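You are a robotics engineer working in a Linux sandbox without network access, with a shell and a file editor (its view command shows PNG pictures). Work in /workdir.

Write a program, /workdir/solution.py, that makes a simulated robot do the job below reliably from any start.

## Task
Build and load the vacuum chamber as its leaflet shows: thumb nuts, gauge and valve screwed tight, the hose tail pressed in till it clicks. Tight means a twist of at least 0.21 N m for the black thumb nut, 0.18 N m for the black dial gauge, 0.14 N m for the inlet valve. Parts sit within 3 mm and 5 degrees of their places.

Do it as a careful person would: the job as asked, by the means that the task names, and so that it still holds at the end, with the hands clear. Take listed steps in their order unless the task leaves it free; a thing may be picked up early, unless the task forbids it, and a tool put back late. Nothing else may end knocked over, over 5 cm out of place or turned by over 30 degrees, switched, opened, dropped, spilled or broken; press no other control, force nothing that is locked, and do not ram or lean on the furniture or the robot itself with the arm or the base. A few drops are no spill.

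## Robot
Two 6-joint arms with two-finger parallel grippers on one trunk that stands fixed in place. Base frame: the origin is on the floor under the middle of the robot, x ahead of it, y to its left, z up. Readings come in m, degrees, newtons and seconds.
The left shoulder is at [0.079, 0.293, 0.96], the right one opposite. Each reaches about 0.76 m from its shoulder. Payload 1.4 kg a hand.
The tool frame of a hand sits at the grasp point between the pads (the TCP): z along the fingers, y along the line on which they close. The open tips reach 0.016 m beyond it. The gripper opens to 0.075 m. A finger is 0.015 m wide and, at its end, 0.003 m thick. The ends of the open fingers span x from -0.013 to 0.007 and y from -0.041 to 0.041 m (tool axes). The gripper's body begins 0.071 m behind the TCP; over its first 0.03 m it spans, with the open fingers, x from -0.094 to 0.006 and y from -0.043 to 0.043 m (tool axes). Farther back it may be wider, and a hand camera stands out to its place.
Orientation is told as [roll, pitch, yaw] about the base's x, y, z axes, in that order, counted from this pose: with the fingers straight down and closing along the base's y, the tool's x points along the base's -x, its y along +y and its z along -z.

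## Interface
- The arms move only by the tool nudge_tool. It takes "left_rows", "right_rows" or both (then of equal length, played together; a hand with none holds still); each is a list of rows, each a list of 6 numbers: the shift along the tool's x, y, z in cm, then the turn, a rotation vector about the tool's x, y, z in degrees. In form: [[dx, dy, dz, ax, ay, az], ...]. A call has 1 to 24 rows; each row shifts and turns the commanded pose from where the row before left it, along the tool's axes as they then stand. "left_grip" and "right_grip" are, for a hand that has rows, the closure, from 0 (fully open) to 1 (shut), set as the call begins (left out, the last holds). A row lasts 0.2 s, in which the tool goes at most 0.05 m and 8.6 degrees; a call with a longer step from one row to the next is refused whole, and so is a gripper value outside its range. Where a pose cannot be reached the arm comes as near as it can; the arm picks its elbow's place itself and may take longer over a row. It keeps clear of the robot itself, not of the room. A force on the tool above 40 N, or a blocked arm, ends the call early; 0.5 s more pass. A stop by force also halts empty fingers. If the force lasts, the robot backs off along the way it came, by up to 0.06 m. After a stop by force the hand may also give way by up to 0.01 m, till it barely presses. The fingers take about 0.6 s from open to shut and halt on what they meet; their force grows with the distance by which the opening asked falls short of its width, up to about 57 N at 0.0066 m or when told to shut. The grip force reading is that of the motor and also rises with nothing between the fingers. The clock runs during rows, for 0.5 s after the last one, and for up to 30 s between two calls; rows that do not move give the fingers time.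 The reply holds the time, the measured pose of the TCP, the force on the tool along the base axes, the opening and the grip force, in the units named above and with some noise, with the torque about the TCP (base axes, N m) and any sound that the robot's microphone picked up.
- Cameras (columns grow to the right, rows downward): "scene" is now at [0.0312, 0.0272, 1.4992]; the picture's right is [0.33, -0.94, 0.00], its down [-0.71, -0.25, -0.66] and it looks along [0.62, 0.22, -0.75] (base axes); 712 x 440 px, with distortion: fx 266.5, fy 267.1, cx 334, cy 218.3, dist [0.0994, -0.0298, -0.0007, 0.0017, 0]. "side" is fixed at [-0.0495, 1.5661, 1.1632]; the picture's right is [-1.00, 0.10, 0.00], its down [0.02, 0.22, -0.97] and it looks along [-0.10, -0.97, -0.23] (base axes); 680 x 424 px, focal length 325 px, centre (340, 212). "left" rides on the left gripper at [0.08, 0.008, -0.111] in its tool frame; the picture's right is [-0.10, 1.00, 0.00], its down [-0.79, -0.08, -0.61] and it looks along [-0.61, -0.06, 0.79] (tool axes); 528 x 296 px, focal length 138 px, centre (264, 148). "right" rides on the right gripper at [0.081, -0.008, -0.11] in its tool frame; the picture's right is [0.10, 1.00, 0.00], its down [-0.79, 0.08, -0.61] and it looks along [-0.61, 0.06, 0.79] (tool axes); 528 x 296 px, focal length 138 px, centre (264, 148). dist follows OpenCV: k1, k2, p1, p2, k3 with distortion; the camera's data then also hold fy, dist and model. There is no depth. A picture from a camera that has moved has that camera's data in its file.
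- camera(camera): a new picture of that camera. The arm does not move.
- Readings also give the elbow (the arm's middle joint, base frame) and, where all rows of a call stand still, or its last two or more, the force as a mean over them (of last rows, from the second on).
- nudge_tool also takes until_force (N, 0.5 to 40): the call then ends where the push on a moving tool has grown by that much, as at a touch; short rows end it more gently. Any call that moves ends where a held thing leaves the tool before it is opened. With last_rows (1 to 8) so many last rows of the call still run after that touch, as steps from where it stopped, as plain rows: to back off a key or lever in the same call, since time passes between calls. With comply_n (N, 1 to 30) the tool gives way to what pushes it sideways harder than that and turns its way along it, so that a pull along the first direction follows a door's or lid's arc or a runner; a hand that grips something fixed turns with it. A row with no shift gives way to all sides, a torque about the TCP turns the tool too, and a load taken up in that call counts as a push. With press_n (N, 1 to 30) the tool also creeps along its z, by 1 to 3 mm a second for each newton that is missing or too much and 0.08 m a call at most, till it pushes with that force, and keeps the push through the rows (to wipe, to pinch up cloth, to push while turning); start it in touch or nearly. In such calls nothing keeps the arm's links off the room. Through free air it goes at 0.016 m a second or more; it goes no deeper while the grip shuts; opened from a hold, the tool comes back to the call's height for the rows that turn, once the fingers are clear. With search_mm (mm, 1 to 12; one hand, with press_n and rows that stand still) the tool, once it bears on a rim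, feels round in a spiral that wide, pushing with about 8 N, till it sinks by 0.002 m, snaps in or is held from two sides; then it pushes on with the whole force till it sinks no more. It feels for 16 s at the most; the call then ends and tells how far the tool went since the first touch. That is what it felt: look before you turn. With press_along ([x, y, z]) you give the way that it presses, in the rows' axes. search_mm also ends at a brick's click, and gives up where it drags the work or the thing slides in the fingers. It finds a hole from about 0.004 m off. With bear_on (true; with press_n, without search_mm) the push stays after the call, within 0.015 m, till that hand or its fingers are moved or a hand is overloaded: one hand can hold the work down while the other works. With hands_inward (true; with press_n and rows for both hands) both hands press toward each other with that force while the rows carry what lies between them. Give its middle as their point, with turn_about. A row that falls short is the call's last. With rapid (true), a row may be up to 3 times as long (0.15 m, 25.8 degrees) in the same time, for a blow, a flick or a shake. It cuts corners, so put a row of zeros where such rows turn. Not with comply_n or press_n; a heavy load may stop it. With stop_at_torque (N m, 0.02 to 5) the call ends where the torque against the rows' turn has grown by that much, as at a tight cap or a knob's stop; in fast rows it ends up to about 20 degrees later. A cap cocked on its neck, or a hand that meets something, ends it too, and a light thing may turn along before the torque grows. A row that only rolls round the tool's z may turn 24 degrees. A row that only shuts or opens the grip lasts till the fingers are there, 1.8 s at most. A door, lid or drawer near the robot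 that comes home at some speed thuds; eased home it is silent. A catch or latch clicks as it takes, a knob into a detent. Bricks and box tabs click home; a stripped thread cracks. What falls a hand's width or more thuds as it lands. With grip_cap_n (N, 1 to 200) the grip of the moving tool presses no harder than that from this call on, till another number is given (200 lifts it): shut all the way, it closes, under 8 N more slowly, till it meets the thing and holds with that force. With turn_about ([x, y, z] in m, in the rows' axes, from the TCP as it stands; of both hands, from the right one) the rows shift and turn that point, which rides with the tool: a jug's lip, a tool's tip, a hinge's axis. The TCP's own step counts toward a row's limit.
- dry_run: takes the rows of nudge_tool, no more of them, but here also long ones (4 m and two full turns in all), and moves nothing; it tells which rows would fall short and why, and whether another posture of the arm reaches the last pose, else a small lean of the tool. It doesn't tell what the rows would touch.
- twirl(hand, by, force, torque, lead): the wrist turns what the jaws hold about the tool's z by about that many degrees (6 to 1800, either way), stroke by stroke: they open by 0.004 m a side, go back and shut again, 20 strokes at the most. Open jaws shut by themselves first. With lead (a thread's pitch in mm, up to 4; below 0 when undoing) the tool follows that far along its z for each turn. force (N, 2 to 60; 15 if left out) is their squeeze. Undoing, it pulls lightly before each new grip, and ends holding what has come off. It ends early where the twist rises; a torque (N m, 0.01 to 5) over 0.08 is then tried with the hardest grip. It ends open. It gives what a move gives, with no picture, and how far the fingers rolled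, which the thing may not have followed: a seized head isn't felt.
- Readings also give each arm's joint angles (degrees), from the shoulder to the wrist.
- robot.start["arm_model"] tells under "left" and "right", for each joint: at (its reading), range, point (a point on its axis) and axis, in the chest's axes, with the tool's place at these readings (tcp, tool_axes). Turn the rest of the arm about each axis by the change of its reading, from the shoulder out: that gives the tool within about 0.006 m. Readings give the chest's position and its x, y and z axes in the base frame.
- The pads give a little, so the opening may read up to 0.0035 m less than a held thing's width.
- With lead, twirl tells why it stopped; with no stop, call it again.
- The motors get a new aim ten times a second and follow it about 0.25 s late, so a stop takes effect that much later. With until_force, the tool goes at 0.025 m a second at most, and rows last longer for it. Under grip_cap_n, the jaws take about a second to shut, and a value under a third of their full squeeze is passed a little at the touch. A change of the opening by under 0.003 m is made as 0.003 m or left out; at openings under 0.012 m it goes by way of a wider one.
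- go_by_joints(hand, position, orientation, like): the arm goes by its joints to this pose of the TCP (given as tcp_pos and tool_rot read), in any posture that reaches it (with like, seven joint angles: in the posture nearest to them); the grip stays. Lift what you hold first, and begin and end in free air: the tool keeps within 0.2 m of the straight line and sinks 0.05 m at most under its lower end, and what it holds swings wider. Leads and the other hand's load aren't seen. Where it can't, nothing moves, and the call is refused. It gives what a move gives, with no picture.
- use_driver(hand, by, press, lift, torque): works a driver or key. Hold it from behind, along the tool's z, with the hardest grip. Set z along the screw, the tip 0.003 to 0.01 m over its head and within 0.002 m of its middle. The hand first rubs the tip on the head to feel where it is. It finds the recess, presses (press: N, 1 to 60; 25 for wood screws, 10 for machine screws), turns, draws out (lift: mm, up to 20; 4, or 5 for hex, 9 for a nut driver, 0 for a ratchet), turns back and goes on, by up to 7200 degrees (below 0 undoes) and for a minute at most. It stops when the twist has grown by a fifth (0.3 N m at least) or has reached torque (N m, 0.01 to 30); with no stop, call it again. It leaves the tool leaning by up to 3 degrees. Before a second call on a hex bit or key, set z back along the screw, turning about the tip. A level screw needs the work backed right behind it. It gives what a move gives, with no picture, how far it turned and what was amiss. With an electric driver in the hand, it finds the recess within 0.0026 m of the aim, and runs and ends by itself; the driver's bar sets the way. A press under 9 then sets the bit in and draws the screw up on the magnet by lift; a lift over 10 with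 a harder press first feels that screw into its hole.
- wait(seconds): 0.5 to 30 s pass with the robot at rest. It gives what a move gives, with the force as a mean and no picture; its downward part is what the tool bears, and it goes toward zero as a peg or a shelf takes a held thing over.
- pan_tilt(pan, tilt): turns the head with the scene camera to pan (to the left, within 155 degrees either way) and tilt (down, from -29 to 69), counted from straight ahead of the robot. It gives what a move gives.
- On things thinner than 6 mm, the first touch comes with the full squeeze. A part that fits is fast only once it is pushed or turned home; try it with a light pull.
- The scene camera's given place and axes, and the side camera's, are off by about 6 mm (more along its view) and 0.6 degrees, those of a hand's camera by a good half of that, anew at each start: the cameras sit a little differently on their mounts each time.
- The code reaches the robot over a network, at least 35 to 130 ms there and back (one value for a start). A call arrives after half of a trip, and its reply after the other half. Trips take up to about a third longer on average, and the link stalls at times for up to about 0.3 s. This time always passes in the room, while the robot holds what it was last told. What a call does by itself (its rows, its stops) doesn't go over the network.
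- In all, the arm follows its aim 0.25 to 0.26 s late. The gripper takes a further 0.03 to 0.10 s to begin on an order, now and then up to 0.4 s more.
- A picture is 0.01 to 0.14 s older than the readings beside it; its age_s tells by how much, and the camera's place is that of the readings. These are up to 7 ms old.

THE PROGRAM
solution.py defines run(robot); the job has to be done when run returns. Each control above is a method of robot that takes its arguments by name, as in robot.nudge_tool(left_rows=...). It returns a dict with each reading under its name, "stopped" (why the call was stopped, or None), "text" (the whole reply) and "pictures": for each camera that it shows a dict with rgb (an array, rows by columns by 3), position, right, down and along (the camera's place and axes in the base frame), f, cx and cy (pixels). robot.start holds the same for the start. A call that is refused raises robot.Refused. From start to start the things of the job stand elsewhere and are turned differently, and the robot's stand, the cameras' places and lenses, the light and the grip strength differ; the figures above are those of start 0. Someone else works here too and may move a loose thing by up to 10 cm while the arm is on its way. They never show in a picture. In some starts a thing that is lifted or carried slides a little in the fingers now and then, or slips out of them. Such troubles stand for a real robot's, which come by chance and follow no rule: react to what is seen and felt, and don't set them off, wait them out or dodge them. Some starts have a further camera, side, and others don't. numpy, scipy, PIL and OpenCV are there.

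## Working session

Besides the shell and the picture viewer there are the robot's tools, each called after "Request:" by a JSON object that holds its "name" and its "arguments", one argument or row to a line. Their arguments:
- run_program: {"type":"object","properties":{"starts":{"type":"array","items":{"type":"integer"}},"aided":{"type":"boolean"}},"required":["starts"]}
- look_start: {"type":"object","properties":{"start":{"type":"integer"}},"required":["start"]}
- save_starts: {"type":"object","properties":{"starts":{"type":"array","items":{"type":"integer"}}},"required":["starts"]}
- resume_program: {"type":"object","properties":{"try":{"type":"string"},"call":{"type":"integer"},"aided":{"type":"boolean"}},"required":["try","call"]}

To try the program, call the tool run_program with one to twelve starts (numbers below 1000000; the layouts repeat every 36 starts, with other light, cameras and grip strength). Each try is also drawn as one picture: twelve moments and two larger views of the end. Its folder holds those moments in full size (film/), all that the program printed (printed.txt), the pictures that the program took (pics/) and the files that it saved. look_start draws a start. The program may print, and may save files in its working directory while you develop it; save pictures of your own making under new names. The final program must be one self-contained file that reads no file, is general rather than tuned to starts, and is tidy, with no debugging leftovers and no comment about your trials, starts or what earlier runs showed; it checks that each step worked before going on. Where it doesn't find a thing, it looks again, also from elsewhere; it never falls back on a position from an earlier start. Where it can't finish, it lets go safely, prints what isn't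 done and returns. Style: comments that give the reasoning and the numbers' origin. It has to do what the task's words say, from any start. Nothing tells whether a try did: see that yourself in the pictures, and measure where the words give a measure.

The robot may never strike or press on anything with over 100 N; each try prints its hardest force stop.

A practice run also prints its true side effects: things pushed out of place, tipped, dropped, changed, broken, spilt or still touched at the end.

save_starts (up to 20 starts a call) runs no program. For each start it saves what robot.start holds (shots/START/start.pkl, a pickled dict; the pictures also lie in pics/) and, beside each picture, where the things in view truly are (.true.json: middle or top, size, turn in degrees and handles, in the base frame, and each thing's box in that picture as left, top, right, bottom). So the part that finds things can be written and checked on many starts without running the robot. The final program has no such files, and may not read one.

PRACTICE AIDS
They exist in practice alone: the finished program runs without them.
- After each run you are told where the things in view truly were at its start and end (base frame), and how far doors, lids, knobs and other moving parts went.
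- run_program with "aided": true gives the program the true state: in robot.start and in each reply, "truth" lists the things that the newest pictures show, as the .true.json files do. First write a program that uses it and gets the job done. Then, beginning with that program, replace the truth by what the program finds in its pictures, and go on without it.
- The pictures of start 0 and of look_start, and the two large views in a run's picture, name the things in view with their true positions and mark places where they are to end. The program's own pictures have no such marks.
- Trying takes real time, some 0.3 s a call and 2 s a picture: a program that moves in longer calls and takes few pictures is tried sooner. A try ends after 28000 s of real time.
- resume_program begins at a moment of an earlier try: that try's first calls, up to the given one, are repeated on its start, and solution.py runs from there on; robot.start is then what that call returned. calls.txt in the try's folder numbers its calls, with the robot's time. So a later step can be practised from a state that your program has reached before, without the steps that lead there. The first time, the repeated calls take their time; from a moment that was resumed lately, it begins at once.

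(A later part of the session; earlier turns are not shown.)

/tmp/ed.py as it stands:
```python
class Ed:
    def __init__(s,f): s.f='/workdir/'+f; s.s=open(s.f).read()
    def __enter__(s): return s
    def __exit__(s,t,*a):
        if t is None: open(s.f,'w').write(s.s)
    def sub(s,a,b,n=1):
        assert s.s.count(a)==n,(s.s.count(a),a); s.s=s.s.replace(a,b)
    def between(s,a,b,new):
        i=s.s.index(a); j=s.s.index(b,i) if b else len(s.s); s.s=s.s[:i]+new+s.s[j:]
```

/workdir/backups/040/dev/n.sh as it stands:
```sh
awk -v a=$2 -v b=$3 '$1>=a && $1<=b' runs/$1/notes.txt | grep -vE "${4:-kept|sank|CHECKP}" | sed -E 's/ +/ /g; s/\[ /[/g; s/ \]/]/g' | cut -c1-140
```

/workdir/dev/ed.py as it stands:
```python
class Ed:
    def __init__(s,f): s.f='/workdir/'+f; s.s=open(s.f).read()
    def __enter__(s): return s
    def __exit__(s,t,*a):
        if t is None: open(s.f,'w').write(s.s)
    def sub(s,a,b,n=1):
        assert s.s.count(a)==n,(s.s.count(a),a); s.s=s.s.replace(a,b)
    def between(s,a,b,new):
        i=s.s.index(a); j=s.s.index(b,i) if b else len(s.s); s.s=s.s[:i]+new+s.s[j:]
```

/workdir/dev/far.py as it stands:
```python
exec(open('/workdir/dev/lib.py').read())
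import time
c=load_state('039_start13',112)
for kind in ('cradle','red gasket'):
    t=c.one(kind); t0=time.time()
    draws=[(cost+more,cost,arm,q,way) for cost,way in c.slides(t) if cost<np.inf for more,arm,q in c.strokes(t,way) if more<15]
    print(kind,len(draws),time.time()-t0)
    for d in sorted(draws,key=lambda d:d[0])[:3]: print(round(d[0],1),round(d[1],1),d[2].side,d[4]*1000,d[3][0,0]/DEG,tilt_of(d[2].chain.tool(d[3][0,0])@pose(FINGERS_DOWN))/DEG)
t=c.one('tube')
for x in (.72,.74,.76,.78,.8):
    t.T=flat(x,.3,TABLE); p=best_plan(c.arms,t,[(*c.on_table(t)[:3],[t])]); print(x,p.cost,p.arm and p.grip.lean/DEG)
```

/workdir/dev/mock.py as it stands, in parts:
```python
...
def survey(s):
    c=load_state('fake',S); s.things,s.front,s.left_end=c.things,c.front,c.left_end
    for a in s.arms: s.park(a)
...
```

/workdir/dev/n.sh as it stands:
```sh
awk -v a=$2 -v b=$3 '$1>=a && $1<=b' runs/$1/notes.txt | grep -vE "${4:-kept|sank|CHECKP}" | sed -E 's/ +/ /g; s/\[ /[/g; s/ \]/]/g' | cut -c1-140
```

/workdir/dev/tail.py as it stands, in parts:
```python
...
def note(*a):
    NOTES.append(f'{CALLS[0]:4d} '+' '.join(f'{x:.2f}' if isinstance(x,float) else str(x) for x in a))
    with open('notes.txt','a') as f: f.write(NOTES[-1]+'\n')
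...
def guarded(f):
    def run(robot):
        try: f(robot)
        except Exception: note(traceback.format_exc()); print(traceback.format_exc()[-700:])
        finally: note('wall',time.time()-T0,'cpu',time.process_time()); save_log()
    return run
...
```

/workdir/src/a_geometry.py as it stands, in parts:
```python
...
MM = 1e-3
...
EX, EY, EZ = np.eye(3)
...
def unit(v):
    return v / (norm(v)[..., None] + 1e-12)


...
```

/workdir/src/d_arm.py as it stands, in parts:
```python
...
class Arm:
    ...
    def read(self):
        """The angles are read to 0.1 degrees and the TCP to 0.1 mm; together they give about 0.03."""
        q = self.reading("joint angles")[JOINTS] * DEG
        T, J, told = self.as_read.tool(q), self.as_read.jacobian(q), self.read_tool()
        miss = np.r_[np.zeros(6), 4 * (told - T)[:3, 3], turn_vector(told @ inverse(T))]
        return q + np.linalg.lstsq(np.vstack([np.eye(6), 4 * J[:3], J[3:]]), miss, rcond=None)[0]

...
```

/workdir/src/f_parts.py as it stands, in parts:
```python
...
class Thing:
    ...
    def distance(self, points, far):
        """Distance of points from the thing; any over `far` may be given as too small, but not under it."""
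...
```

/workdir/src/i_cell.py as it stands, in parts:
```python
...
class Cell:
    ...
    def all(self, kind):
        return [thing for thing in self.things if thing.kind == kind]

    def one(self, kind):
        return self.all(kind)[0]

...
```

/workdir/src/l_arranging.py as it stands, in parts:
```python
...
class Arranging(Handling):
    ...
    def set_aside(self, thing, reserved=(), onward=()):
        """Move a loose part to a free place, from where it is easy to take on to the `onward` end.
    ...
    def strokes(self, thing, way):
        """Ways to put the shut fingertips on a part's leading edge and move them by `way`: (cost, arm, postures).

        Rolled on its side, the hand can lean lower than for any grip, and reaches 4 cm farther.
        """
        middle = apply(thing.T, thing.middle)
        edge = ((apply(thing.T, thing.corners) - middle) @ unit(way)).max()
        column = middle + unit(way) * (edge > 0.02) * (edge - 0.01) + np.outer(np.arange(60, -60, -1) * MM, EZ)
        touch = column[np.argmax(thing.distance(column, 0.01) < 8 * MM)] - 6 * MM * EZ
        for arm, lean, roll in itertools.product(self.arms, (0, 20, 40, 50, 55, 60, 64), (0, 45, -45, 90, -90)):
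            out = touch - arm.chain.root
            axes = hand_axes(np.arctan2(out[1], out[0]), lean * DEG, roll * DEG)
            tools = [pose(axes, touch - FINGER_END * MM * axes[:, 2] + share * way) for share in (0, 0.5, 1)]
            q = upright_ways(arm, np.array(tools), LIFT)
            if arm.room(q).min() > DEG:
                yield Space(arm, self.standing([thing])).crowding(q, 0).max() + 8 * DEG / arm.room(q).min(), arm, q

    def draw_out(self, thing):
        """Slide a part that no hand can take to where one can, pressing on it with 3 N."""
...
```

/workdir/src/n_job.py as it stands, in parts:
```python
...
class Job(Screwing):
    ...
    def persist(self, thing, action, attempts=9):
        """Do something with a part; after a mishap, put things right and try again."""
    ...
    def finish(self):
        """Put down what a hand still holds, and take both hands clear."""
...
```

```bash
cd /workdir && cat dev/tail.py | cut -c1-260; cat build.py; cat dev/full.py; ls dev; ls runs/040_start13 | head -40
```

```text
import pickle, time, traceback, base64, zlib, io
np.set_printoptions(precision=2,suppress=True,linewidth=200)
LOG=[]; NOTES=[]; STATE=None; CALLS=[0]; T0=time.time()
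def _slim(r):
    r={k:v for k,v in r.items() if k not in('arm_model',) and not (k=='text' and len(LOG)==0)}
    if r.get('pictures'): r['pictures']={c:{k:v for k,v in p.items() if k!='rgb'} for c,p in r['pictures'].items()}
    return r
def _call(self,name,**arguments):
    if not LOG: LOG.append(dict(name='start',n=CALLS[0],args={},reply=_slim(self.robot.start)))
    try: reply=getattr(self.robot,name)(**arguments)
    except self.robot.Refused as refusal:
        CALLS[0]+=1; note('REFUSED',name,str(refusal)[:200]); raise Failed(f"{name} was refused: {refusal}") from None
    CALLS[0]+=1; LOG.append(dict(name=name,n=CALLS[0],args=arguments,reply=_slim(reply),wall=time.time()-T0))
    extra=[l for l in reply.get('text','').split('\n') if l and not l.startswith(('clock','left_','right_','chest','head','left joints','right joints'))]
    if extra and name!='camera': note('   ~',' | '.join(extra)[:400])
    self.readings.update(reply); self.sounds+=str(reply.get('heard') or ''); return reply
Link.call=_call
def note(*a):
    NOTES.append(f'{CALLS[0]:4d} '+' '.join(f'{x:.2f}' if isinstance(x,float) else str(x) for x in a))
    with open('notes.txt','a') as f: f.write(NOTES[-1]+'\n')
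def save_log(): pickle.dump(LOG,open('log.pkl','wb')); pickle.dump(SNAPS,open('snaps.pkl','wb'))
def guarded(f):
    def run(robot):
        try: f(robot)
        except Exception: note(traceback.format_exc()); print(traceback.format_exc()[-700:])
        finally: note('wall',time.time()-T0,'cpu',time.process_time()); save_log()
    return run
ARM_DEFAULTS={"grasp":None,"corrections":{},"astray":False,"left_over":np.eye(4),"trail":TRAIL.copy(),"slides":np.zeros(6)}
def dump(cell):
    d={k:v for k,v in cell.__dict__.items() if k not in('link','arms','things','survey_views','first_views','all_fits') and isinstance(v,(int,float,str,list,dict,tuple,np.ndarray,type(None)))}
    ix=lambda t: None if t is None else cell.things.index(t)
    return dict(cell=d,n=CALLS[0],readings=_slim(cell.link.readings),things=[{k:v for k,v in t.__dict__.items() if k not in('solids','body','corners','bounds','symmetry','middle','size')} for t in cell.things],
        arms=[{**{k:v for k,v in a.__dict__.items() if k not in('link','chain','as_read','held','grasp')},'root':a.chain.root,'held':ix(a.held),'grasp':getattr(a,'grasp',None) and a.grasp.__dict__} for a in cell.arms])
def checkpoint(cell,label=''):
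    pickle.dump(dump(cell),open(f'state_{CALLS[0]}.pkl','wb')); note('CHECKPOINT',label,'wall',round(time.time()-T0),'clock',cell.link.readings.get('clock'))
SNAPS=[]
def snapshot(cell,seat,eyes):
    d=copy.deepcopy({k:v for k,v in dump(cell).items() if k!='readings'}); d['readings']={}
    d['seat']={**{k:copy.deepcopy(v) for k,v in seat.__dict__.items() if k not in('target','eyes','passes')},'kind':seat.target.kind,'T':seat.target.T.copy(),'eyes':[a.side for a in eyes]}; SNAPS.append(d)
def undump(cls,robot,d):
    cell=cls.__new__(cls); cell.__dict__.update(d['cell']); cell.link=Link(robot); cell.link.readings={**d['readings'],**cell.link.readings}; CALLS[0]=d['n']; cell.things=[]; cell.arms=[]; cell.random=np.random.default_rng(0)
    for t in d['things']: cell.things.append(Thing(t['kind'],t['T'])); cell.things[-1].__dict__.update(t)
    for a in d['arms']:
        a=dict(a); arm=Arm.__new__(Arm); arm.link=cell.link; arm.chain=Chain(a['side']); arm.as_read=Chain(a['side']); arm.chain.root=a.pop('root'); arm.__dict__.update(copy.deepcopy(ARM_DEFAULTS)); arm.__dict__.update(a)
        if 'friction' in a: arm.kick=np.full((6,2),.3*DEG); arm.astray=True
        arm.held=None if a['held'] is None else cell.things[a['held']]
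        if a['grasp']: arm.grasp=Grip.__new__(Grip); arm.grasp.__dict__.update(a['grasp'])
        cell.arms.append(arm)
    return cell
def restore(cls,robot):
    return undump(cls,robot,pickle.loads(zlib.decompress(base64.b64decode(STATE)))) if STATE else None
def fmt(T): return f'{np.round(T[:3,3]*1000,1)} yaw {yaw_of(T)/DEG:.1f} tilt {tilt_of(T)/DEG:.1f}'
"""python build.py [final | dev] [extra.py] [--state file.pkl]"""
import sys, glob, re, base64, zlib
args=sys.argv[1:]; final='final' in args
text=''.join(open(f).read() for f in sorted(glob.glob('/workdir/src/*.py')))
if final:
    text=''.join(l for l in text.splitlines(True) if not l.rstrip().endswith('#dev'))
else:
    text+='\n'+open('/workdir/dev/tail.py').read()
    if '--state' in args:
        text+='\nSTATE=%r\n'%base64.b64encode(zlib.compress(open(args[args.index('--state')+1],'rb').read()))
    for a in args:
        if a.endswith('.py'): text+='\n'+open(a).read()
compile(text,'solution.py','exec'); open('/workdir/solution.py','w').write(text); print(len(text.splitlines()),'lines')
_run=run; _recover=Job.recover; MISHAPS=[0]
def _rec(self,*a,**k):
    MISHAPS[0]+=1
    if MISHAPS[0]>12 or self.link.readings.get('clock',0)>3600: self.finish(); raise RuntimeError('dev limit')
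    return _recover(self,*a,**k)
Job.recover=_rec
def _t(robot):
    _run(robot); LOG.append(dict(name='camera',n=CALLS[0]+1,args=dict(camera='scene'),reply=_slim(robot.camera(camera='scene')),wall=time.time()-T0))
run=guarded(_t)
aimerr.py
ba.py
base0.py
base1.py
c1.py
c2.py
c3.py
c4.py
c5.py
c6.py
calls.py
ch.py
common.py
drift.py
dry.py
dryall.sh
ed.py
ev.py
ev.sh
evd.py
evs.py
fake.py
far.py
fing.py
fr.py
full.py
heldev.py
insp.py
insp2.py
jl.py
kin0.py
lib.py
lined.py
mock.py
mont.py
moves.py
mv.py
n.sh
noway.py
pecks.py
pk.py
resid.py
right.py
ring2.py
rings.py
sc.sh
seek1.py
seek2.py
sf.py
sink.py
sm.py
sv.py
t1.py
t10.py
t11.py
t2.py
t3.py
t4.py
t5.py
t6.py
t7.py
t8.py
t9.py
tail.py
times.py
tr.py
tri.py
und.py
vis.py
calls.txt
film
film.png
log.pkl
notes.txt
pics
printed.txt
snaps.pkl
solution.py
state_100.pkl
state_115.pkl
state_143.pkl
state_149.pkl
state_185.pkl
state_195.pkl
state_203.pkl
state_266.pkl
state_302.pkl
state_308.pkl
state_326.pkl
state_338.pkl
state_346.pkl
state_369.pkl
state_379.pkl
state_388.pkl
state_404.pkl
state_414.pkl
state_422.pkl
state_436.pkl
state_615.pkl
state_748.pkl
state_858.pkl
state_91.pkl
```

```bash
cd /workdir && cat > /tmp/e.py <<'EOF'
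exec(open('dev/ed.py').read())
with Ed('src/l_arranging.py') as e:
    e.sub('''        column = middle + unit(way) * (edge > 0.02) * (edge - 0.01) + np.outer(np.arange(60, -60, -1) * MM, EZ)
        touch = column[np.argmax(thing.distance(column, 0.01) < 8 * MM)] - 6 * MM * EZ
''','''        inset = 21 * MM if "gasket" in thing.kind else 10 * MM  # rubber clings to the table, so it is hooked by its hole
        column = middle + unit(way) * max(edge - inset, 0) + np.outer(np.arange(60, -60, -1) * MM, EZ)
        touch = column[np.argmax(thing.distance(column, 0.02) < 12 * MM)] - 10 * MM * EZ
''')
EOF
python /tmp/e.py; python dev/far.py; cat > dev/t12.py <<'EOF'
def _t(robot):
    job=Job(robot); job.survey()
    for kind in ("red gasket","lid","black gasket"):
        t=job.one(kind)
        try: job.draw_out(t)
        except Failed as f: note('FAILED',f)
    t=max(job.all("nut"),key=lambda t:t.T[0,3])
    try: job.draw_out(t)
    except Failed as f: note('FAILED',f)
    t=job.one("red gasket")
    job.persist(t,lambda: job.set_aside(t))
    job.finish()
run=guarded(_t)
EOF
python build.py dev/t12.py
```

```text
cradle 51 2.2369956970214844
5.8 5.5 right [-70.   0.   0.] [21.69 77.43 48.52  4.14 86.6  87.14] 49.99999999999998
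6.3 5.5 right [-70.   0.   0.] [ 29.24  77.56  46.36   1.12  92.54 -43.22] 55.000000000000014
6.4 5.5 right [-70.   0.   0.] [21.62 75.8  56.43 -7.15 86.3  87.4 ] 54.99999999999999
red gasket 19 1.139129877090454
6.6 5.8 left [-86.6  50.    0. ] [ -8.39  83.73  43.22  -1.87  93.59 -87.48] 54.999999999999986
6.8 5.8 left [-86.6  50.    0. ] [ -8.46  87.64  30.75  11.69  93.31 -87.22] 49.999999999999986
7.2 5.8 left [-86.6  50.    0. ] [ -8.32  82.75  50.1  -12.77  93.86 -87.77] 59.99999999999998
0.72 1.6596044427433685 52.0
0.74 4.2316319728119804 52.0
0.76 6.358555645532 59.99999999999999
0.78 inf None
0.8 inf None
3285 lines
```

Request:
{"name": "run_program", "arguments": {
  "starts": [13],
  "aided": true
}}

```text
start 13: the program ran to its end; ended at 293 s after 108 calls; force stops 0; side effects: none; picture: runs/041_start13/film.png
truly, at the start (base frame, m): chamber base middle [0.543, 0.103, 0.82], turned -90.0 degrees; flat black gasket middle [0.52, 0.467, 0.754], turned -110.0 degrees; red rim gasket middle [0.783, 0.441, 0.745], turned 110.0 degrees; clear chamber tube middle [0.626, 0.285, 0.795], turned 77.0 degrees; white blank cradle middle [0.723, 0.008, 0.75], turned -26.0 degrees; steel sinker weight middle [0.39, 0.434, 0.752], turned 101.0 degrees; chamber lid middle [0.663, -0.152, 0.76], turned -66.0 degrees; maple pen blank middle [0.491, -0.182, 0.785], turned -87.0 degrees; maple pen blank middle [0.493, -0.227, 0.785], turned -87.0 degrees; maple pen blank middle [0.495, -0.272, 0.785], turned -87.0 degrees; wide steel washer middle [0.418, -0.035, 0.767], turned -87.0 degrees; wide steel washer middle [0.421, -0.091, 0.767], turned -87.0 degrees; wide steel washer middle [0.424, -0.147, 0.767], turned -87.0 degrees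; blue sealing ring middle [0.426, -0.203, 0.767], turned -87.0 degrees; blue sealing ring middle [0.429, -0.259, 0.767], turned -87.0 degrees; black thumb nut middle [0.728, 0.228, 0.747], turned -126.0 degrees
truly, at the end (base frame, m): chamber base middle [0.543, 0.103, 0.82], turned -90.0 degrees; flat black gasket middle [0.498, 0.433, 0.754], turned -110.0 degrees; red rim gasket middle [0.431, 0.282, 0.745], turned 76.0 degrees; clear chamber tube middle [0.626, 0.285, 0.795], turned 77.0 degrees; white blank cradle middle [0.723, 0.008, 0.75], turned -26.0 degrees; steel sinker weight middle [0.39, 0.434, 0.752], turned 101.0 degrees; chamber lid middle [0.663, -0.152, 0.76], turned -66.0 degrees; maple pen blank middle [0.491, -0.182, 0.785], turned -87.0 degrees; maple pen blank middle [0.493, -0.227, 0.785], turned -87.0 degrees; maple pen blank middle [0.495, -0.272, 0.785], turned -87.0 degrees; wide steel washer middle [0.418, -0.035, 0.767], turned -87.0 degrees; wide steel washer middle [0.421, -0.091, 0.767], turned -87.0 degrees; wide steel washer middle [0.424, -0.147, 0.767], turned -87.0 degrees; blue sealing ring middle [0.426, -0.203, 0.767], turned -87.0 degrees; blue sealing ring middle [0.429, -0.259, 0.767], turned -87.0 degrees; black thumb nut middle [0.728, 0.228, 0.747], turned -126.0 degrees
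```

```bash
cd /workdir; bash dev/n.sh 041_start13 36 110 "jogged|watch|sank|kept" | head -50
```

```text
 36 candidate base [539.85 103.21 735.99] 0.99 0.80
 36 candidate tray [420.8 -148.37 736.69] 0.70 0.79
 36 candidate lid [649.24 -157.75 745.53] 0.83 0.92
 36 candidate red gasket [776.97 442.12 734.67] 0.88 0.95
 36 candidate black gasket [515.86 466.94 747.86] 0.93 0.97
 36 candidate cradle [719.3 8.46 734.67] 0.51 0.72
 36 candidate sinker [384.9 433.25 736.65] 0.71 0.81
 36 candidate tube [622.89 286.05 734.95] 0.82 0.62
 36 candidate tube [611.23 277.26 739.75] 0.60 0.25
 36 candidate tube [673. 314.89 747.93] 0.60 0.10
 36 candidate tube [558.16 -146.1 738.06] 0.48 0.12
 36 candidate nut [397.26 121.52 736.54] 0.84 0.99
 36 candidate nut [723.82 228.97 732.88] 0.78 0.88
 36 candidate nut [510.45 341.87 735.54] 0.71 0.91
 36 DRAW red gasket left 6.79 [-86.6 50. 0.] [-8.43 87.36 31.29 11.44 93.31 -87.22]
 41 touch [0.9 0.04 -0.21]
 43 drawn [-86.76 46.26 -2.8]
 51 inspected red gasket [693.52 491.79 740.] 0.62 [692.7 496.1 739.1] yaw 0.0 tilt 0.5
 54 sightings [(np.float64(-0.21), array([684., 507., 740.])), (np.float64(-0.14), array([732., 576., 740.])), (np.float64(-0.1), array([663
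 58 inspected red gasket [684. 507. 740.] 0.63 [684.7 507. 743.2] yaw 0.0 tilt 0.5
 58 DRAW lid right 2.12 [-34.64 -20. 0.] [8.51 63.39 56.94 39.7 88.83 41.8]
 63 touch [-0.54 1.11 0.84]
 64 drawn [-51.99 -21.59 -12.94]
 71 inspected lid [626.73 -173.37 740.] 1.12 [651.5 -158.3 754.2] yaw -66.2 tilt 0.4
 71 DRAW black gasket left 1.69 [-20. -34.64 0.] [-16.13 47.54 88.53 23.93 90. 0.]
 75 touch [-1.48 -0.02 -3.83]
 76 drawn [-22.62 -35.66 -4.85]
 85 inspected black gasket [497.7 432.37 748.] 0.91 [495.5 433.2 753.6] yaw -0.0 tilt 0.3
 85 FAILED neither hand can take the nut
 85 ASIDE red gasket left 3.69 3.95 47.00 [684.7 507. 740.] yaw -0.0 tilt 0.0 [430. 280. 740.] yaw 80.0 tilt 0.0
 87 sight red gasket [4.86 -7.3 2.94] -0.00 0.98 0.89
 89 sight red gasket [-1.26 1.66 3.38] -0.00 0.99 0.79
 92 at grasp [-1.71 0.5 -0.96] [-0.16 0.17 0.21]
 93 opening 12.70 15.9
 95 held [-0.49 0.01 -0.03] [-0.3 -0.17 -0.06] 0.99 0.95 0.67 12.70
 108 wall 260.55 cpu 53.90
```

```bash
cd /workdir && python build.py dev/full.py && python dev/mock.py 6 dev/full.py 2>&1 | tail -5; mkdir -p backups/042 && cp -r src dev build.py backups/042/; du -sh runs keep; df -h /workdir | tail -1
```

```text
3281 lines
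4 DRAG left 12.82 47.00 [-135.    3.    0.] [34.54 29.64 29.8 ]
817 FAILED the fingers have slipped off the nut
The chamber is built and loaded.
1124 wall 66.67 cpu 73.04
calls 1124 sim s 2136
1.7G	runs
337M	keep
/dev/vda        252G  4.5G   77G   6% /
```

Request:
{"name": "run_program", "arguments": {
  "starts": [36,37,38,40,43,49,57,59],
  "aided": true
}}

```text
start 36: the program ran to its end; ended at 2089 s after 993 calls; force stops 0; side effects: none; picture: runs/042_start36/film.png
truly, at the start (base frame, m): chamber base middle [0.515, 0.11, 0.82], turned -83.0 degrees; flat black gasket middle [0.462, 0.455, 0.754], turned -86.0 degrees; red rim gasket middle [0.683, 0.479, 0.745], turned -173.0 degrees; clear chamber tube middle [0.613, 0.297, 0.795], turned 98.0 degrees; white blank cradle middle [0.497, 0.261, 0.75], turned -155.0 degrees; steel sinker weight middle [0.4, 0.31, 0.752], turned -95.0 degrees; chamber lid middle [0.621, -0.1, 0.76], turned -80.0 degrees; maple pen blank middle [0.448, -0.217, 0.785], turned -82.0 degrees; maple pen blank middle [0.455, -0.261, 0.785], turned -82.0 degrees; maple pen blank middle [0.461, -0.306, 0.785], turned -82.0 degrees; wide steel washer middle [0.363, -0.077, 0.767], turned -82.0 degrees; wide steel washer middle [0.37, -0.133, 0.767], turned -82.0 degrees; wide steel washer middle [0.378, -0.188, 0.767], turned -82.0 degrees; blue sealing ring middle [0.386, -0.244, 0.767], turned -82.0 degrees; blue sealing ring middle [0.393, -0.299, 0.767], turned -82.0 degrees; black thumb nut middle [0.343, 0.351, 0.747], turned 45.0 degrees
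truly, at the end (base frame, m): chamber base middle [0.415, 0.081, 0.82], turned -81.0 degrees; flat black gasket middle [0.415, 0.081, 0.755], turned -139.0 degrees; red rim gasket middle [0.415, 0.082, 0.866], turned 127.0 degrees; clear chamber tube middle [0.415, 0.081, 0.812], turned 67.0 degrees; white blank cradle middle [0.415, 0.08, 0.763], turned 99.0 degrees; steel sinker weight middle [0.415, 0.081, 0.842], turned 98.0 degrees; chamber lid middle [0.428, 0.082, 0.879], turned -81.0 degrees; maple pen blank middle [0.41, 0.104, 0.797], turned 9.0 degrees; maple pen blank middle [0.414, 0.08, 0.797], turned 10.0 degrees; black thumb nut middle [0.377, 0.017, 0.886], turned -19.0 degrees; black thumb nut middle [0.359, 0.129, 0.886], turned -161.0 degrees; black thumb nut middle [0.488, 0.092, 0.886], turned 81.0 degrees; black dial gauge middle [0.41, 0.112, 0.917], turned -134.0 degrees; inlet valve middle [0.416, 0.046, 0.905], turned -64.0 degrees; push-in hose tail middle [0.42, 0.048, 0.943], turned -54.0 degrees; green burl block middle [0.435, -0.535, 0.757], turned -4.0 degrees
The chamber is built and loaded.

start 37: the program ran to its end; ended at 2398 s after 1071 calls; force stops 1, the hardest at 40 N; side effects: none; picture: runs/042_start37/film.png
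truly, at the start (base frame, m): chamber base middle [0.426, 0.148, 0.82], turned -89.0 degrees; flat black gasket middle [0.334, 0.484, 0.754], turned -85.0 degrees; red rim gasket middle [0.6, 0.456, 0.745], turned 88.0 degrees; clear chamber tube middle [0.5, 0.309, 0.795], turned -91.0 degrees; white blank cradle middle [0.575, 0.138, 0.75], turned 177.0 degrees; steel sinker weight middle [0.275, 0.343, 0.752], turned 21.0 degrees; chamber lid middle [0.511, -0.138, 0.76], turned -91.0 degrees; maple pen blank middle [0.374, -0.221, 0.785], turned -95.0 degrees; maple pen blank middle [0.37, -0.266, 0.785], turned -95.0 degrees; maple pen blank middle [0.366, -0.311, 0.785], turned -95.0 degrees; wide steel washer middle [0.322, -0.066, 0.767], turned -95.0 degrees; wide steel washer middle [0.317, -0.122, 0.767], turned -95.0 degrees; wide steel washer middle [0.312, -0.178, 0.767], turned -95.0 degrees; blue sealing ring middle [0.307, -0.233, 0.767], turned -95.0 degrees; blue sealing ring middle [0.302, -0.289, 0.767], turned -95.0 degrees; black thumb nut middle [0.551, -0.003, 0.747], turned -97.0 degrees
truly, at the end (base frame, m): chamber base middle [0.354, 0.095, 0.82], turned -86.0 degrees; flat black gasket middle [0.354, 0.095, 0.755], turned -138.0 degrees; red rim gasket middle [0.354, 0.096, 0.866], turned 22.0 degrees; clear chamber tube middle [0.354, 0.095, 0.812], turned -153.0 degrees; white blank cradle middle [0.354, 0.095, 0.763], turned 94.0 degrees; steel sinker weight middle [0.353, 0.096, 0.842], turned -86.0 degrees; chamber lid middle [0.367, 0.096, 0.879], turned -86.0 degrees; maple pen blank middle [0.352, 0.12, 0.797], turned 5.0 degrees; maple pen blank middle [0.353, 0.095, 0.797], turned 5.0 degrees; maple pen blank middle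 [0.355, 0.071, 0.797], turned 5.0 degrees; wide steel washer middle [0.429, 0.1, 0.878], turned -49.0 degrees; blue sealing ring middle [0.307, -0.233, 0.767], turned -95.0 degrees; blue sealing ring middle [0.302, -0.289, 0.767], turned -95.0 degrees; black thumb nut middle [0.303, 0.149, 0.887], turned 65.0 degrees; black thumb nut middle [0.311, 0.035, 0.887], turned -157.0 degrees; black thumb nut middle [0.239, -0.202, 0.747], turned 167.0 degrees

  File "solution.py", line 3186, in add
    self.tighten_nuts()
    ~~~~~~~~~~~~~~~~~^^
  File "solution.py", line 3179, in tighten_nuts
    firm = 1 if self.persist(nut, lambda: self.build_in(nut)) > 45 * DEG else firm + 1
                ~~~~~~~~~~~~^^^^^^^^^^^^^^^^^^^^^^^^^^^^^^^^^
  File "solution.py", line 3047, in persist
    self.recover(thing, mishap, attempt)
    ~~~~~~~~~~~~^^^^^^^^^^^^^^^^^^^^^^^^
  File "solution.py", line 3276, in _rec
    if MISHAPS[0]>12 or self.link.readings.get('clock',0)>3600: self.finish(); raise RuntimeError('dev limit')
                                                                               ^^^^^^^^^^^^^^^^^^^^^^^^^^^^^^^
RuntimeError: dev limit

start 38: the program ran to its end; ended at 2619 s after 1384 calls; force stops 0; side effects: none; picture: runs/042_start38/film.png
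truly, at the start (base frame, m): chamber base middle [0.621, 0.117, 0.82], turned -177.0 degrees; flat black gasket middle [0.523, 0.481, 0.754], turned -107.0 degrees; red rim gasket middle [0.696, 0.448, 0.745], turned 88.0 degrees; clear chamber tube middle [0.682, 0.307, 0.795], turned -98.0 degrees; white blank cradle middle [0.524, 0.277, 0.75], turned 105.0 degrees; steel sinker weight middle [0.456, 0.155, 0.752], turned 69.0 degrees; chamber lid middle [0.678, -0.107, 0.76], turned -86.0 degrees; maple pen blank middle [0.53, -0.198, 0.785], turned -83.0 degrees; maple pen blank middle [0.536, -0.243, 0.785], turned -83.0 degrees; maple pen blank middle [0.541, -0.288, 0.785], turned -83.0 degrees; wide steel washer middle [0.447, -0.057, 0.767], turned -83.0 degrees; wide steel washer middle [0.454, -0.113, 0.767], turned -83.0 degrees; wide steel washer middle [0.46, -0.168, 0.767], turned -83.0 degrees; blue sealing ring middle [0.467, -0.224, 0.767], turned -83.0 degrees; blue sealing ring middle [0.474, -0.28, 0.767], turned -83.0 degrees; black thumb nut middle [0.535, 0.371, 0.747], turned 170.0 degrees
truly, at the end (base frame, m): chamber base middle [0.463, 0.094, 0.82], turned 178.0 degrees; flat black gasket middle [0.462, 0.094, 0.755], turned -171.0 degrees; red rim gasket middle [0.463, 0.095, 0.866], turned 37.0 degrees; clear chamber tube middle [0.462, 0.095, 0.812], turned -131.0 degrees; white blank cradle middle [0.462, 0.093, 0.763], turned 178.0 degrees; steel sinker weight middle [0.461, 0.094, 0.842], turned -2.0 degrees; chamber lid middle [0.462, 0.081, 0.879], turned 178.0 degrees; maple pen blank middle [0.486, 0.092, 0.797], turned -92.0 degrees; maple pen blank middle [0.461, 0.092, 0.797], turned -92.0 degrees; maple pen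 blank middle [0.438, 0.093, 0.797], turned -92.0 degrees; black thumb nut middle [0.46, 0.02, 0.886], turned 72.0 degrees; black thumb nut middle [0.407, 0.143, 0.886], turned -103.0 degrees; black thumb nut middle [0.521, 0.14, 0.886], turned -101.0 degrees; black dial gauge middle [0.494, 0.093, 0.917], turned -144.0 degrees; inlet valve middle [0.426, 0.092, 0.905], turned -62.0 degrees; push-in hose tail middle [0.43, 0.094, 0.943], turned -48.0 degrees
The chamber is built and loaded.

start 40: the program ran to its end; ended at 2304 s after 1094 calls; force stops 0; side effects: none; picture: runs/042_start40/film.png
truly, at the start (base frame, m): chamber base middle [0.479, 0.066, 0.82], turned -90.0 degrees; flat black gasket middle [0.373, 0.428, 0.754], turned -88.0 degrees; red rim gasket middle [0.621, 0.46, 0.745], turned 112.0 degrees; clear chamber tube middle [0.576, 0.284, 0.795], turned 72.0 degrees; white blank cradle middle [0.417, 0.221, 0.75], turned 128.0 degrees; steel sinker weight middle [0.332, 0.151, 0.752], turned 0.0 degrees; chamber lid middle [0.569, -0.176, 0.76], turned -88.0 degrees; maple pen blank middle [0.436, -0.24, 0.785], turned -91.0 degrees; maple pen blank middle [0.435, -0.285, 0.785], turned -91.0 degrees; maple pen blank middle [0.434, -0.33, 0.785], turned -91.0 degrees; wide steel washer middle [0.373, -0.088, 0.767], turned -91.0 degrees; wide steel washer middle [0.372, -0.144, 0.767], turned -91.0 degrees; wide steel washer middle [0.37, -0.2, 0.767], turned -91.0 degrees; blue sealing ring middle [0.369, -0.256, 0.767], turned -91.0 degrees; blue sealing ring middle [0.368, -0.312, 0.767], turned -91.0 degrees; black thumb nut middle [0.401, 0.299, 0.747], turned 62.0 degrees
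truly, at the end (base frame, m): chamber base middle [0.406, 0.079, 0.82], turned -89.0 degrees; flat black gasket middle [0.407, 0.079, 0.755], turned -141.0 degrees; red rim gasket middle [0.406, 0.079, 0.866], turned 65.0 degrees; clear chamber tube middle [0.406, 0.079, 0.812], turned 43.0 degrees; white blank cradle middle [0.406, 0.078, 0.763], turned 90.0 degrees; steel sinker weight middle [0.405, 0.08, 0.842], turned -89.0 degrees; chamber lid middle [0.419, 0.079, 0.879], turned -89.0 degrees; maple pen blank middle [0.405, 0.102, 0.797], turned 1.0 degrees; maple pen blank middle [0.405, 0.078, 0.797], turned 0.0 degrees; maple pen blank middle [0.405, 0.054, 0.797], turned 2.0 degrees; blue sealing ring middle [0.406, 0.111, 0.886], turned -50.0 degrees; black thumb nut middle [0.48, 0.08, 0.886], turned -12.0 degrees; black thumb nut middle [0.359, 0.022, 0.886], turned -106.0 degrees; black thumb nut middle [0.358, 0.135, 0.886], turned -16.0 degrees; black dial gauge middle [0.406, 0.111, 0.917], turned -132.0 degrees; inlet valve middle [0.403, 0.045, 0.905], turned -61.0 degrees
The chamber is built and loaded.

start 43: the program ran to its end; ended at 3339 s after 1657 calls; force stops 0; side effects: none; picture: runs/042_start43/film.png
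truly, at the start (base frame, m): chamber base middle [0.584, 0.132, 0.82], turned -92.0 degrees; flat black gasket middle [0.488, 0.457, 0.754], turned -96.0 degrees; red rim gasket middle [0.663, 0.487, 0.745], turned 76.0 degrees; clear chamber tube middle [0.66, 0.341, 0.795], turned -90.0 degrees; white blank cradle middle [0.512, 0.284, 0.75], turned 34.0 degrees; steel sinker weight middle [0.426, 0.284, 0.752], turned 106.0 degrees; chamber lid middle [0.667, -0.129, 0.76], turned -79.0 degrees; maple pen blank middle [0.498, -0.24, 0.785], turned -83.0 degrees; maple pen blank middle [0.503, -0.285, 0.785], turned -83.0 degrees; maple pen blank middle [0.508, -0.33, 0.785], turned -83.0 degrees; wide steel washer middle [0.415, -0.099, 0.767], turned -83.0 degrees; wide steel washer middle [0.422, -0.155, 0.767], turned -83.0 degrees; wide steel washer middle [0.428, -0.21, 0.767], turned -83.0 degrees; blue sealing ring middle [0.435, -0.266, 0.767], turned -83.0 degrees; black thumb nut middle [0.428, 0.147, 0.747], turned -154.0 degrees; black thumb nut middle [0.671, -0.008, 0.747], turned 120.0 degrees
truly, at the end (base frame, m): chamber base middle [0.508, 0.1, 0.82], turned -73.0 degrees; flat black gasket middle [0.509, 0.1, 0.755], turned -140.0 degrees; red rim gasket middle [0.508, 0.101, 0.866], turned 35.0 degrees; clear chamber tube middle [0.507, 0.1, 0.812], turned -125.0 degrees; white blank cradle middle [0.508, 0.099, 0.763], turned -72.0 degrees; steel sinker weight middle [0.507, 0.096, 0.842], turned 109.0 degrees; chamber lid middle [0.52, 0.104, 0.879], turned -73.0 degrees; maple pen blank middle [0.5, 0.121, 0.797], turned 18.0 degrees; maple pen blank middle [0.507, 0.099, 0.797], turned 18.0 degrees; maple pen blank middle [0.515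, 0.075, 0.797], turned 18.0 degrees; wide steel washer middle [0.579, 0.12, 0.878], turned -47.0 degrees; blue sealing ring middle [0.434, -0.266, 0.767], turned -84.0 degrees; blue sealing ring middle [0.441, -0.321, 0.767], turned -84.0 degrees; black thumb nut middle [0.479, 0.032, 0.886], turned -130.0 degrees; black thumb nut middle [0.579, 0.121, 0.893], turned -130.0 degrees; black thumb nut middle [0.446, 0.14, 0.887], turned -16.0 degrees

  File "solution.py", line 3186, in add
    self.tighten_nuts()
    ~~~~~~~~~~~~~~~~~^^
  File "solution.py", line 3179, in tighten_nuts
    firm = 1 if self.persist(nut, lambda: self.build_in(nut)) > 45 * DEG else firm + 1
                ~~~~~~~~~~~~^^^^^^^^^^^^^^^^^^^^^^^^^^^^^^^^^
  File "solution.py", line 3047, in persist
    self.recover(thing, mishap, attempt)
    ~~~~~~~~~~~~^^^^^^^^^^^^^^^^^^^^^^^^
  File "solution.py", line 3276, in _rec
    if MISHAPS[0]>12 or self.link.readings.get('clock',0)>3600: self.finish(); raise RuntimeError('dev limit')
                                                                               ^^^^^^^^^^^^^^^^^^^^^^^^^^^^^^^
RuntimeError: dev limit

start 49: the program ran to its end; ended at 2353 s after 1093 calls; force stops 0; side effects: none; picture: runs/042_start49/film.png
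truly, at the start (base frame, m): chamber base middle [0.543, 0.103, 0.82], turned -90.0 degrees; flat black gasket middle [0.52, 0.467, 0.754], turned -110.0 degrees; red rim gasket middle [0.783, 0.441, 0.745], turned 110.0 degrees; clear chamber tube middle [0.626, 0.285, 0.795], turned 77.0 degrees; white blank cradle middle [0.723, 0.008, 0.75], turned -26.0 degrees; steel sinker weight middle [0.39, 0.434, 0.752], turned 101.0 degrees; chamber lid middle [0.663, -0.152, 0.76], turned -66.0 degrees; maple pen blank middle [0.491, -0.182, 0.785], turned -87.0 degrees; maple pen blank middle [0.493, -0.227, 0.785], turned -87.0 degrees; maple pen blank middle [0.495, -0.272, 0.785], turned -87.0 degrees; wide steel washer middle [0.418, -0.035, 0.767], turned -87.0 degrees; wide steel washer middle [0.421, -0.091, 0.767], turned -87.0 degrees; wide steel washer middle [0.424, -0.147, 0.767], turned -87.0 degrees; blue sealing ring middle [0.426, -0.203, 0.767], turned -87.0 degrees; blue sealing ring middle [0.429, -0.259, 0.767], turned -87.0 degrees; black thumb nut middle [0.728, 0.228, 0.747], turned -126.0 degrees
truly, at the end (base frame, m): chamber base middle [0.467, 0.115, 0.82], turned -86.0 degrees; flat black gasket middle [0.467, 0.116, 0.755], turned -156.0 degrees; red rim gasket middle [0.467, 0.114, 0.866], turned 64.0 degrees; clear chamber tube middle [0.467, 0.115, 0.812], turned 53.0 degrees; white blank cradle middle [0.467, 0.114, 0.763], turned -86.0 degrees; steel sinker weight middle [0.466, 0.114, 0.842], turned -85.0 degrees; chamber lid middle [0.48, 0.115, 0.879], turned -86.0 degrees; maple pen blank middle [0.464, 0.137, 0.797], turned 4.0 degrees; maple pen blank middle [0.467, 0.114, 0.797], turned -85.0 degrees; maple pen blank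 middle [0.468, 0.09, 0.797], turned 5.0 degrees; black thumb nut middle [0.416, 0.168, 0.886], turned -138.0 degrees; black thumb nut middle [0.541, 0.12, 0.886], turned -82.0 degrees; black thumb nut middle [0.424, 0.055, 0.886], turned 134.0 degrees; black dial gauge middle [0.465, 0.146, 0.917], turned -139.0 degrees; inlet valve middle [0.465, 0.08, 0.905], turned -69.0 degrees; push-in hose tail middle [0.47, 0.082, 0.943], turned -65.0 degrees
The chamber is built and loaded.

start 57: the program ran to its end; ended at 2606 s after 1321 calls; force stops 0; side effects: none; picture: runs/042_start57/film.png
truly, at the start (base frame, m): chamber base middle [0.485, 0.005, 0.82], turned 89.0 degrees; flat black gasket middle [0.451, 0.382, 0.754], turned -71.0 degrees; red rim gasket middle [0.686, 0.379, 0.745], turned -61.0 degrees; clear chamber tube middle [0.65, 0.21, 0.795], turned -98.0 degrees; white blank cradle middle [0.418, 0.237, 0.75], turned 155.0 degrees; steel sinker weight middle [0.621, 0.031, 0.752], turned 88.0 degrees; chamber lid middle [0.572, -0.206, 0.76], turned -92.0 degrees; maple pen blank middle [0.433, -0.303, 0.785], turned -94.0 degrees; maple pen blank middle [0.43, -0.348, 0.785], turned -94.0 degrees; maple pen blank middle [0.427, -0.393, 0.785], turned -94.0 degrees; wide steel washer middle [0.377, -0.149, 0.767], turned -94.0 degrees; wide steel washer middle [0.373, -0.205, 0.767], turned -94.0 degrees; wide steel washer middle [0.37, -0.26, 0.767], turned -94.0 degrees; blue sealing ring middle [0.366, -0.316, 0.767], turned -94.0 degrees; blue sealing ring middle [0.362, -0.372, 0.767], turned -94.0 degrees; black thumb nut middle [0.334, 0.332, 0.747], turned 145.0 degrees
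truly, at the end (base frame, m): chamber base middle [0.424, -0.001, 0.82], turned 84.0 degrees; flat black gasket middle [0.425, -0.002, 0.755], turned -106.0 degrees; red rim gasket middle [0.425, -0.001, 0.866], turned -107.0 degrees; clear chamber tube middle [0.424, -0.001, 0.812], turned -122.0 degrees; white blank cradle middle [0.423, -0.002, 0.763], turned 84.0 degrees; steel sinker weight middle [0.424, -0.002, 0.842], turned 84.0 degrees; chamber lid middle [0.412, 0.001, 0.879], turned 84.0 degrees; maple pen blank middle [0.425, 0.022, 0.797], turned -6.0 degrees; maple pen blank middle [0.422, -0.003, 0.797], turned -6.0 degrees; maple pen blank middle [0.421, -0.027, 0.797], turned -5.0 degrees; black thumb nut middle [0.466, -0.063, 0.886], turned 158.0 degrees; black thumb nut middle [0.35, 0.006, 0.886], turned 24.0 degrees; black thumb nut middle [0.477, 0.05, 0.886], turned -41.0 degrees; black dial gauge middle [0.421, -0.032, 0.917], turned -146.0 degrees; inlet valve middle [0.426, 0.036, 0.905], turned -165.0 degrees; push-in hose tail middle [0.427, 0.031, 0.943], turned -64.0 degrees
The chamber is built and loaded.

start 59: the program ran to its end; ended at 2037 s after 986 calls; force stops 0; side effects: none; picture: runs/042_start59/film.png
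truly, at the start (base frame, m): chamber base middle [0.497, 0.081, 0.82], turned -90.0 degrees; flat black gasket middle [0.398, 0.38, 0.754], turned -84.0 degrees; red rim gasket middle [0.58, 0.402, 0.745], turned 88.0 degrees; clear chamber tube middle [0.597, 0.248, 0.795], turned -91.0 degrees; white blank cradle middle [0.696, 0.038, 0.75], turned 83.0 degrees; steel sinker weight middle [0.388, 0.256, 0.752], turned -135.0 degrees; chamber lid middle [0.622, -0.094, 0.76], turned -90.0 degrees; maple pen blank middle [0.492, -0.21, 0.785], turned -90.0 degrees; maple pen blank middle [0.492, -0.255, 0.785], turned -90.0 degrees; maple pen blank middle [0.491, -0.3, 0.785], turned -90.0 degrees; wide steel washer middle [0.427, -0.059, 0.767], turned -90.0 degrees; wide steel washer middle [0.427, -0.115, 0.767], turned -90.0 degrees; wide steel washer middle [0.426, -0.171, 0.767], turned -90.0 degrees; blue sealing ring middle [0.426, -0.227, 0.767], turned -90.0 degrees; blue sealing ring middle [0.426, -0.283, 0.767], turned -90.0 degrees; black thumb nut middle [0.479, 0.217, 0.747], turned 111.0 degrees
truly, at the end (base frame, m): chamber base middle [0.418, 0.084, 0.82], turned -91.0 degrees; flat black gasket middle [0.418, 0.084, 0.755], turned -134.0 degrees; red rim gasket middle [0.419, 0.084, 0.866], turned 46.0 degrees; clear chamber tube middle [0.417, 0.083, 0.812], turned -132.0 degrees; white blank cradle middle [0.418, 0.083, 0.763], turned 89.0 degrees; steel sinker weight middle [0.418, 0.084, 0.842], turned 89.0 degrees; chamber lid middle [0.431, 0.082, 0.879], turned -91.0 degrees; maple pen blank middle [0.419, 0.107, 0.797], turned -2.0 degrees; maple pen blank middle [0.418, 0.082, 0.797], turned -2.0 degrees; maple pen blank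 middle [0.417, 0.058, 0.797], turned -2.0 degrees; blue sealing ring middle [0.418, 0.114, 0.886], turned -59.0 degrees; black thumb nut middle [0.372, 0.141, 0.886], turned 83.0 degrees; black thumb nut middle [0.369, 0.028, 0.886], turned 50.0 degrees; black thumb nut middle [0.492, 0.082, 0.886], turned 142.0 degrees; black dial gauge middle [0.419, 0.115, 0.917], turned -134.0 degrees; inlet valve middle [0.413, 0.049, 0.905], turned -73.0 degrees
The chamber is built and loaded.
```

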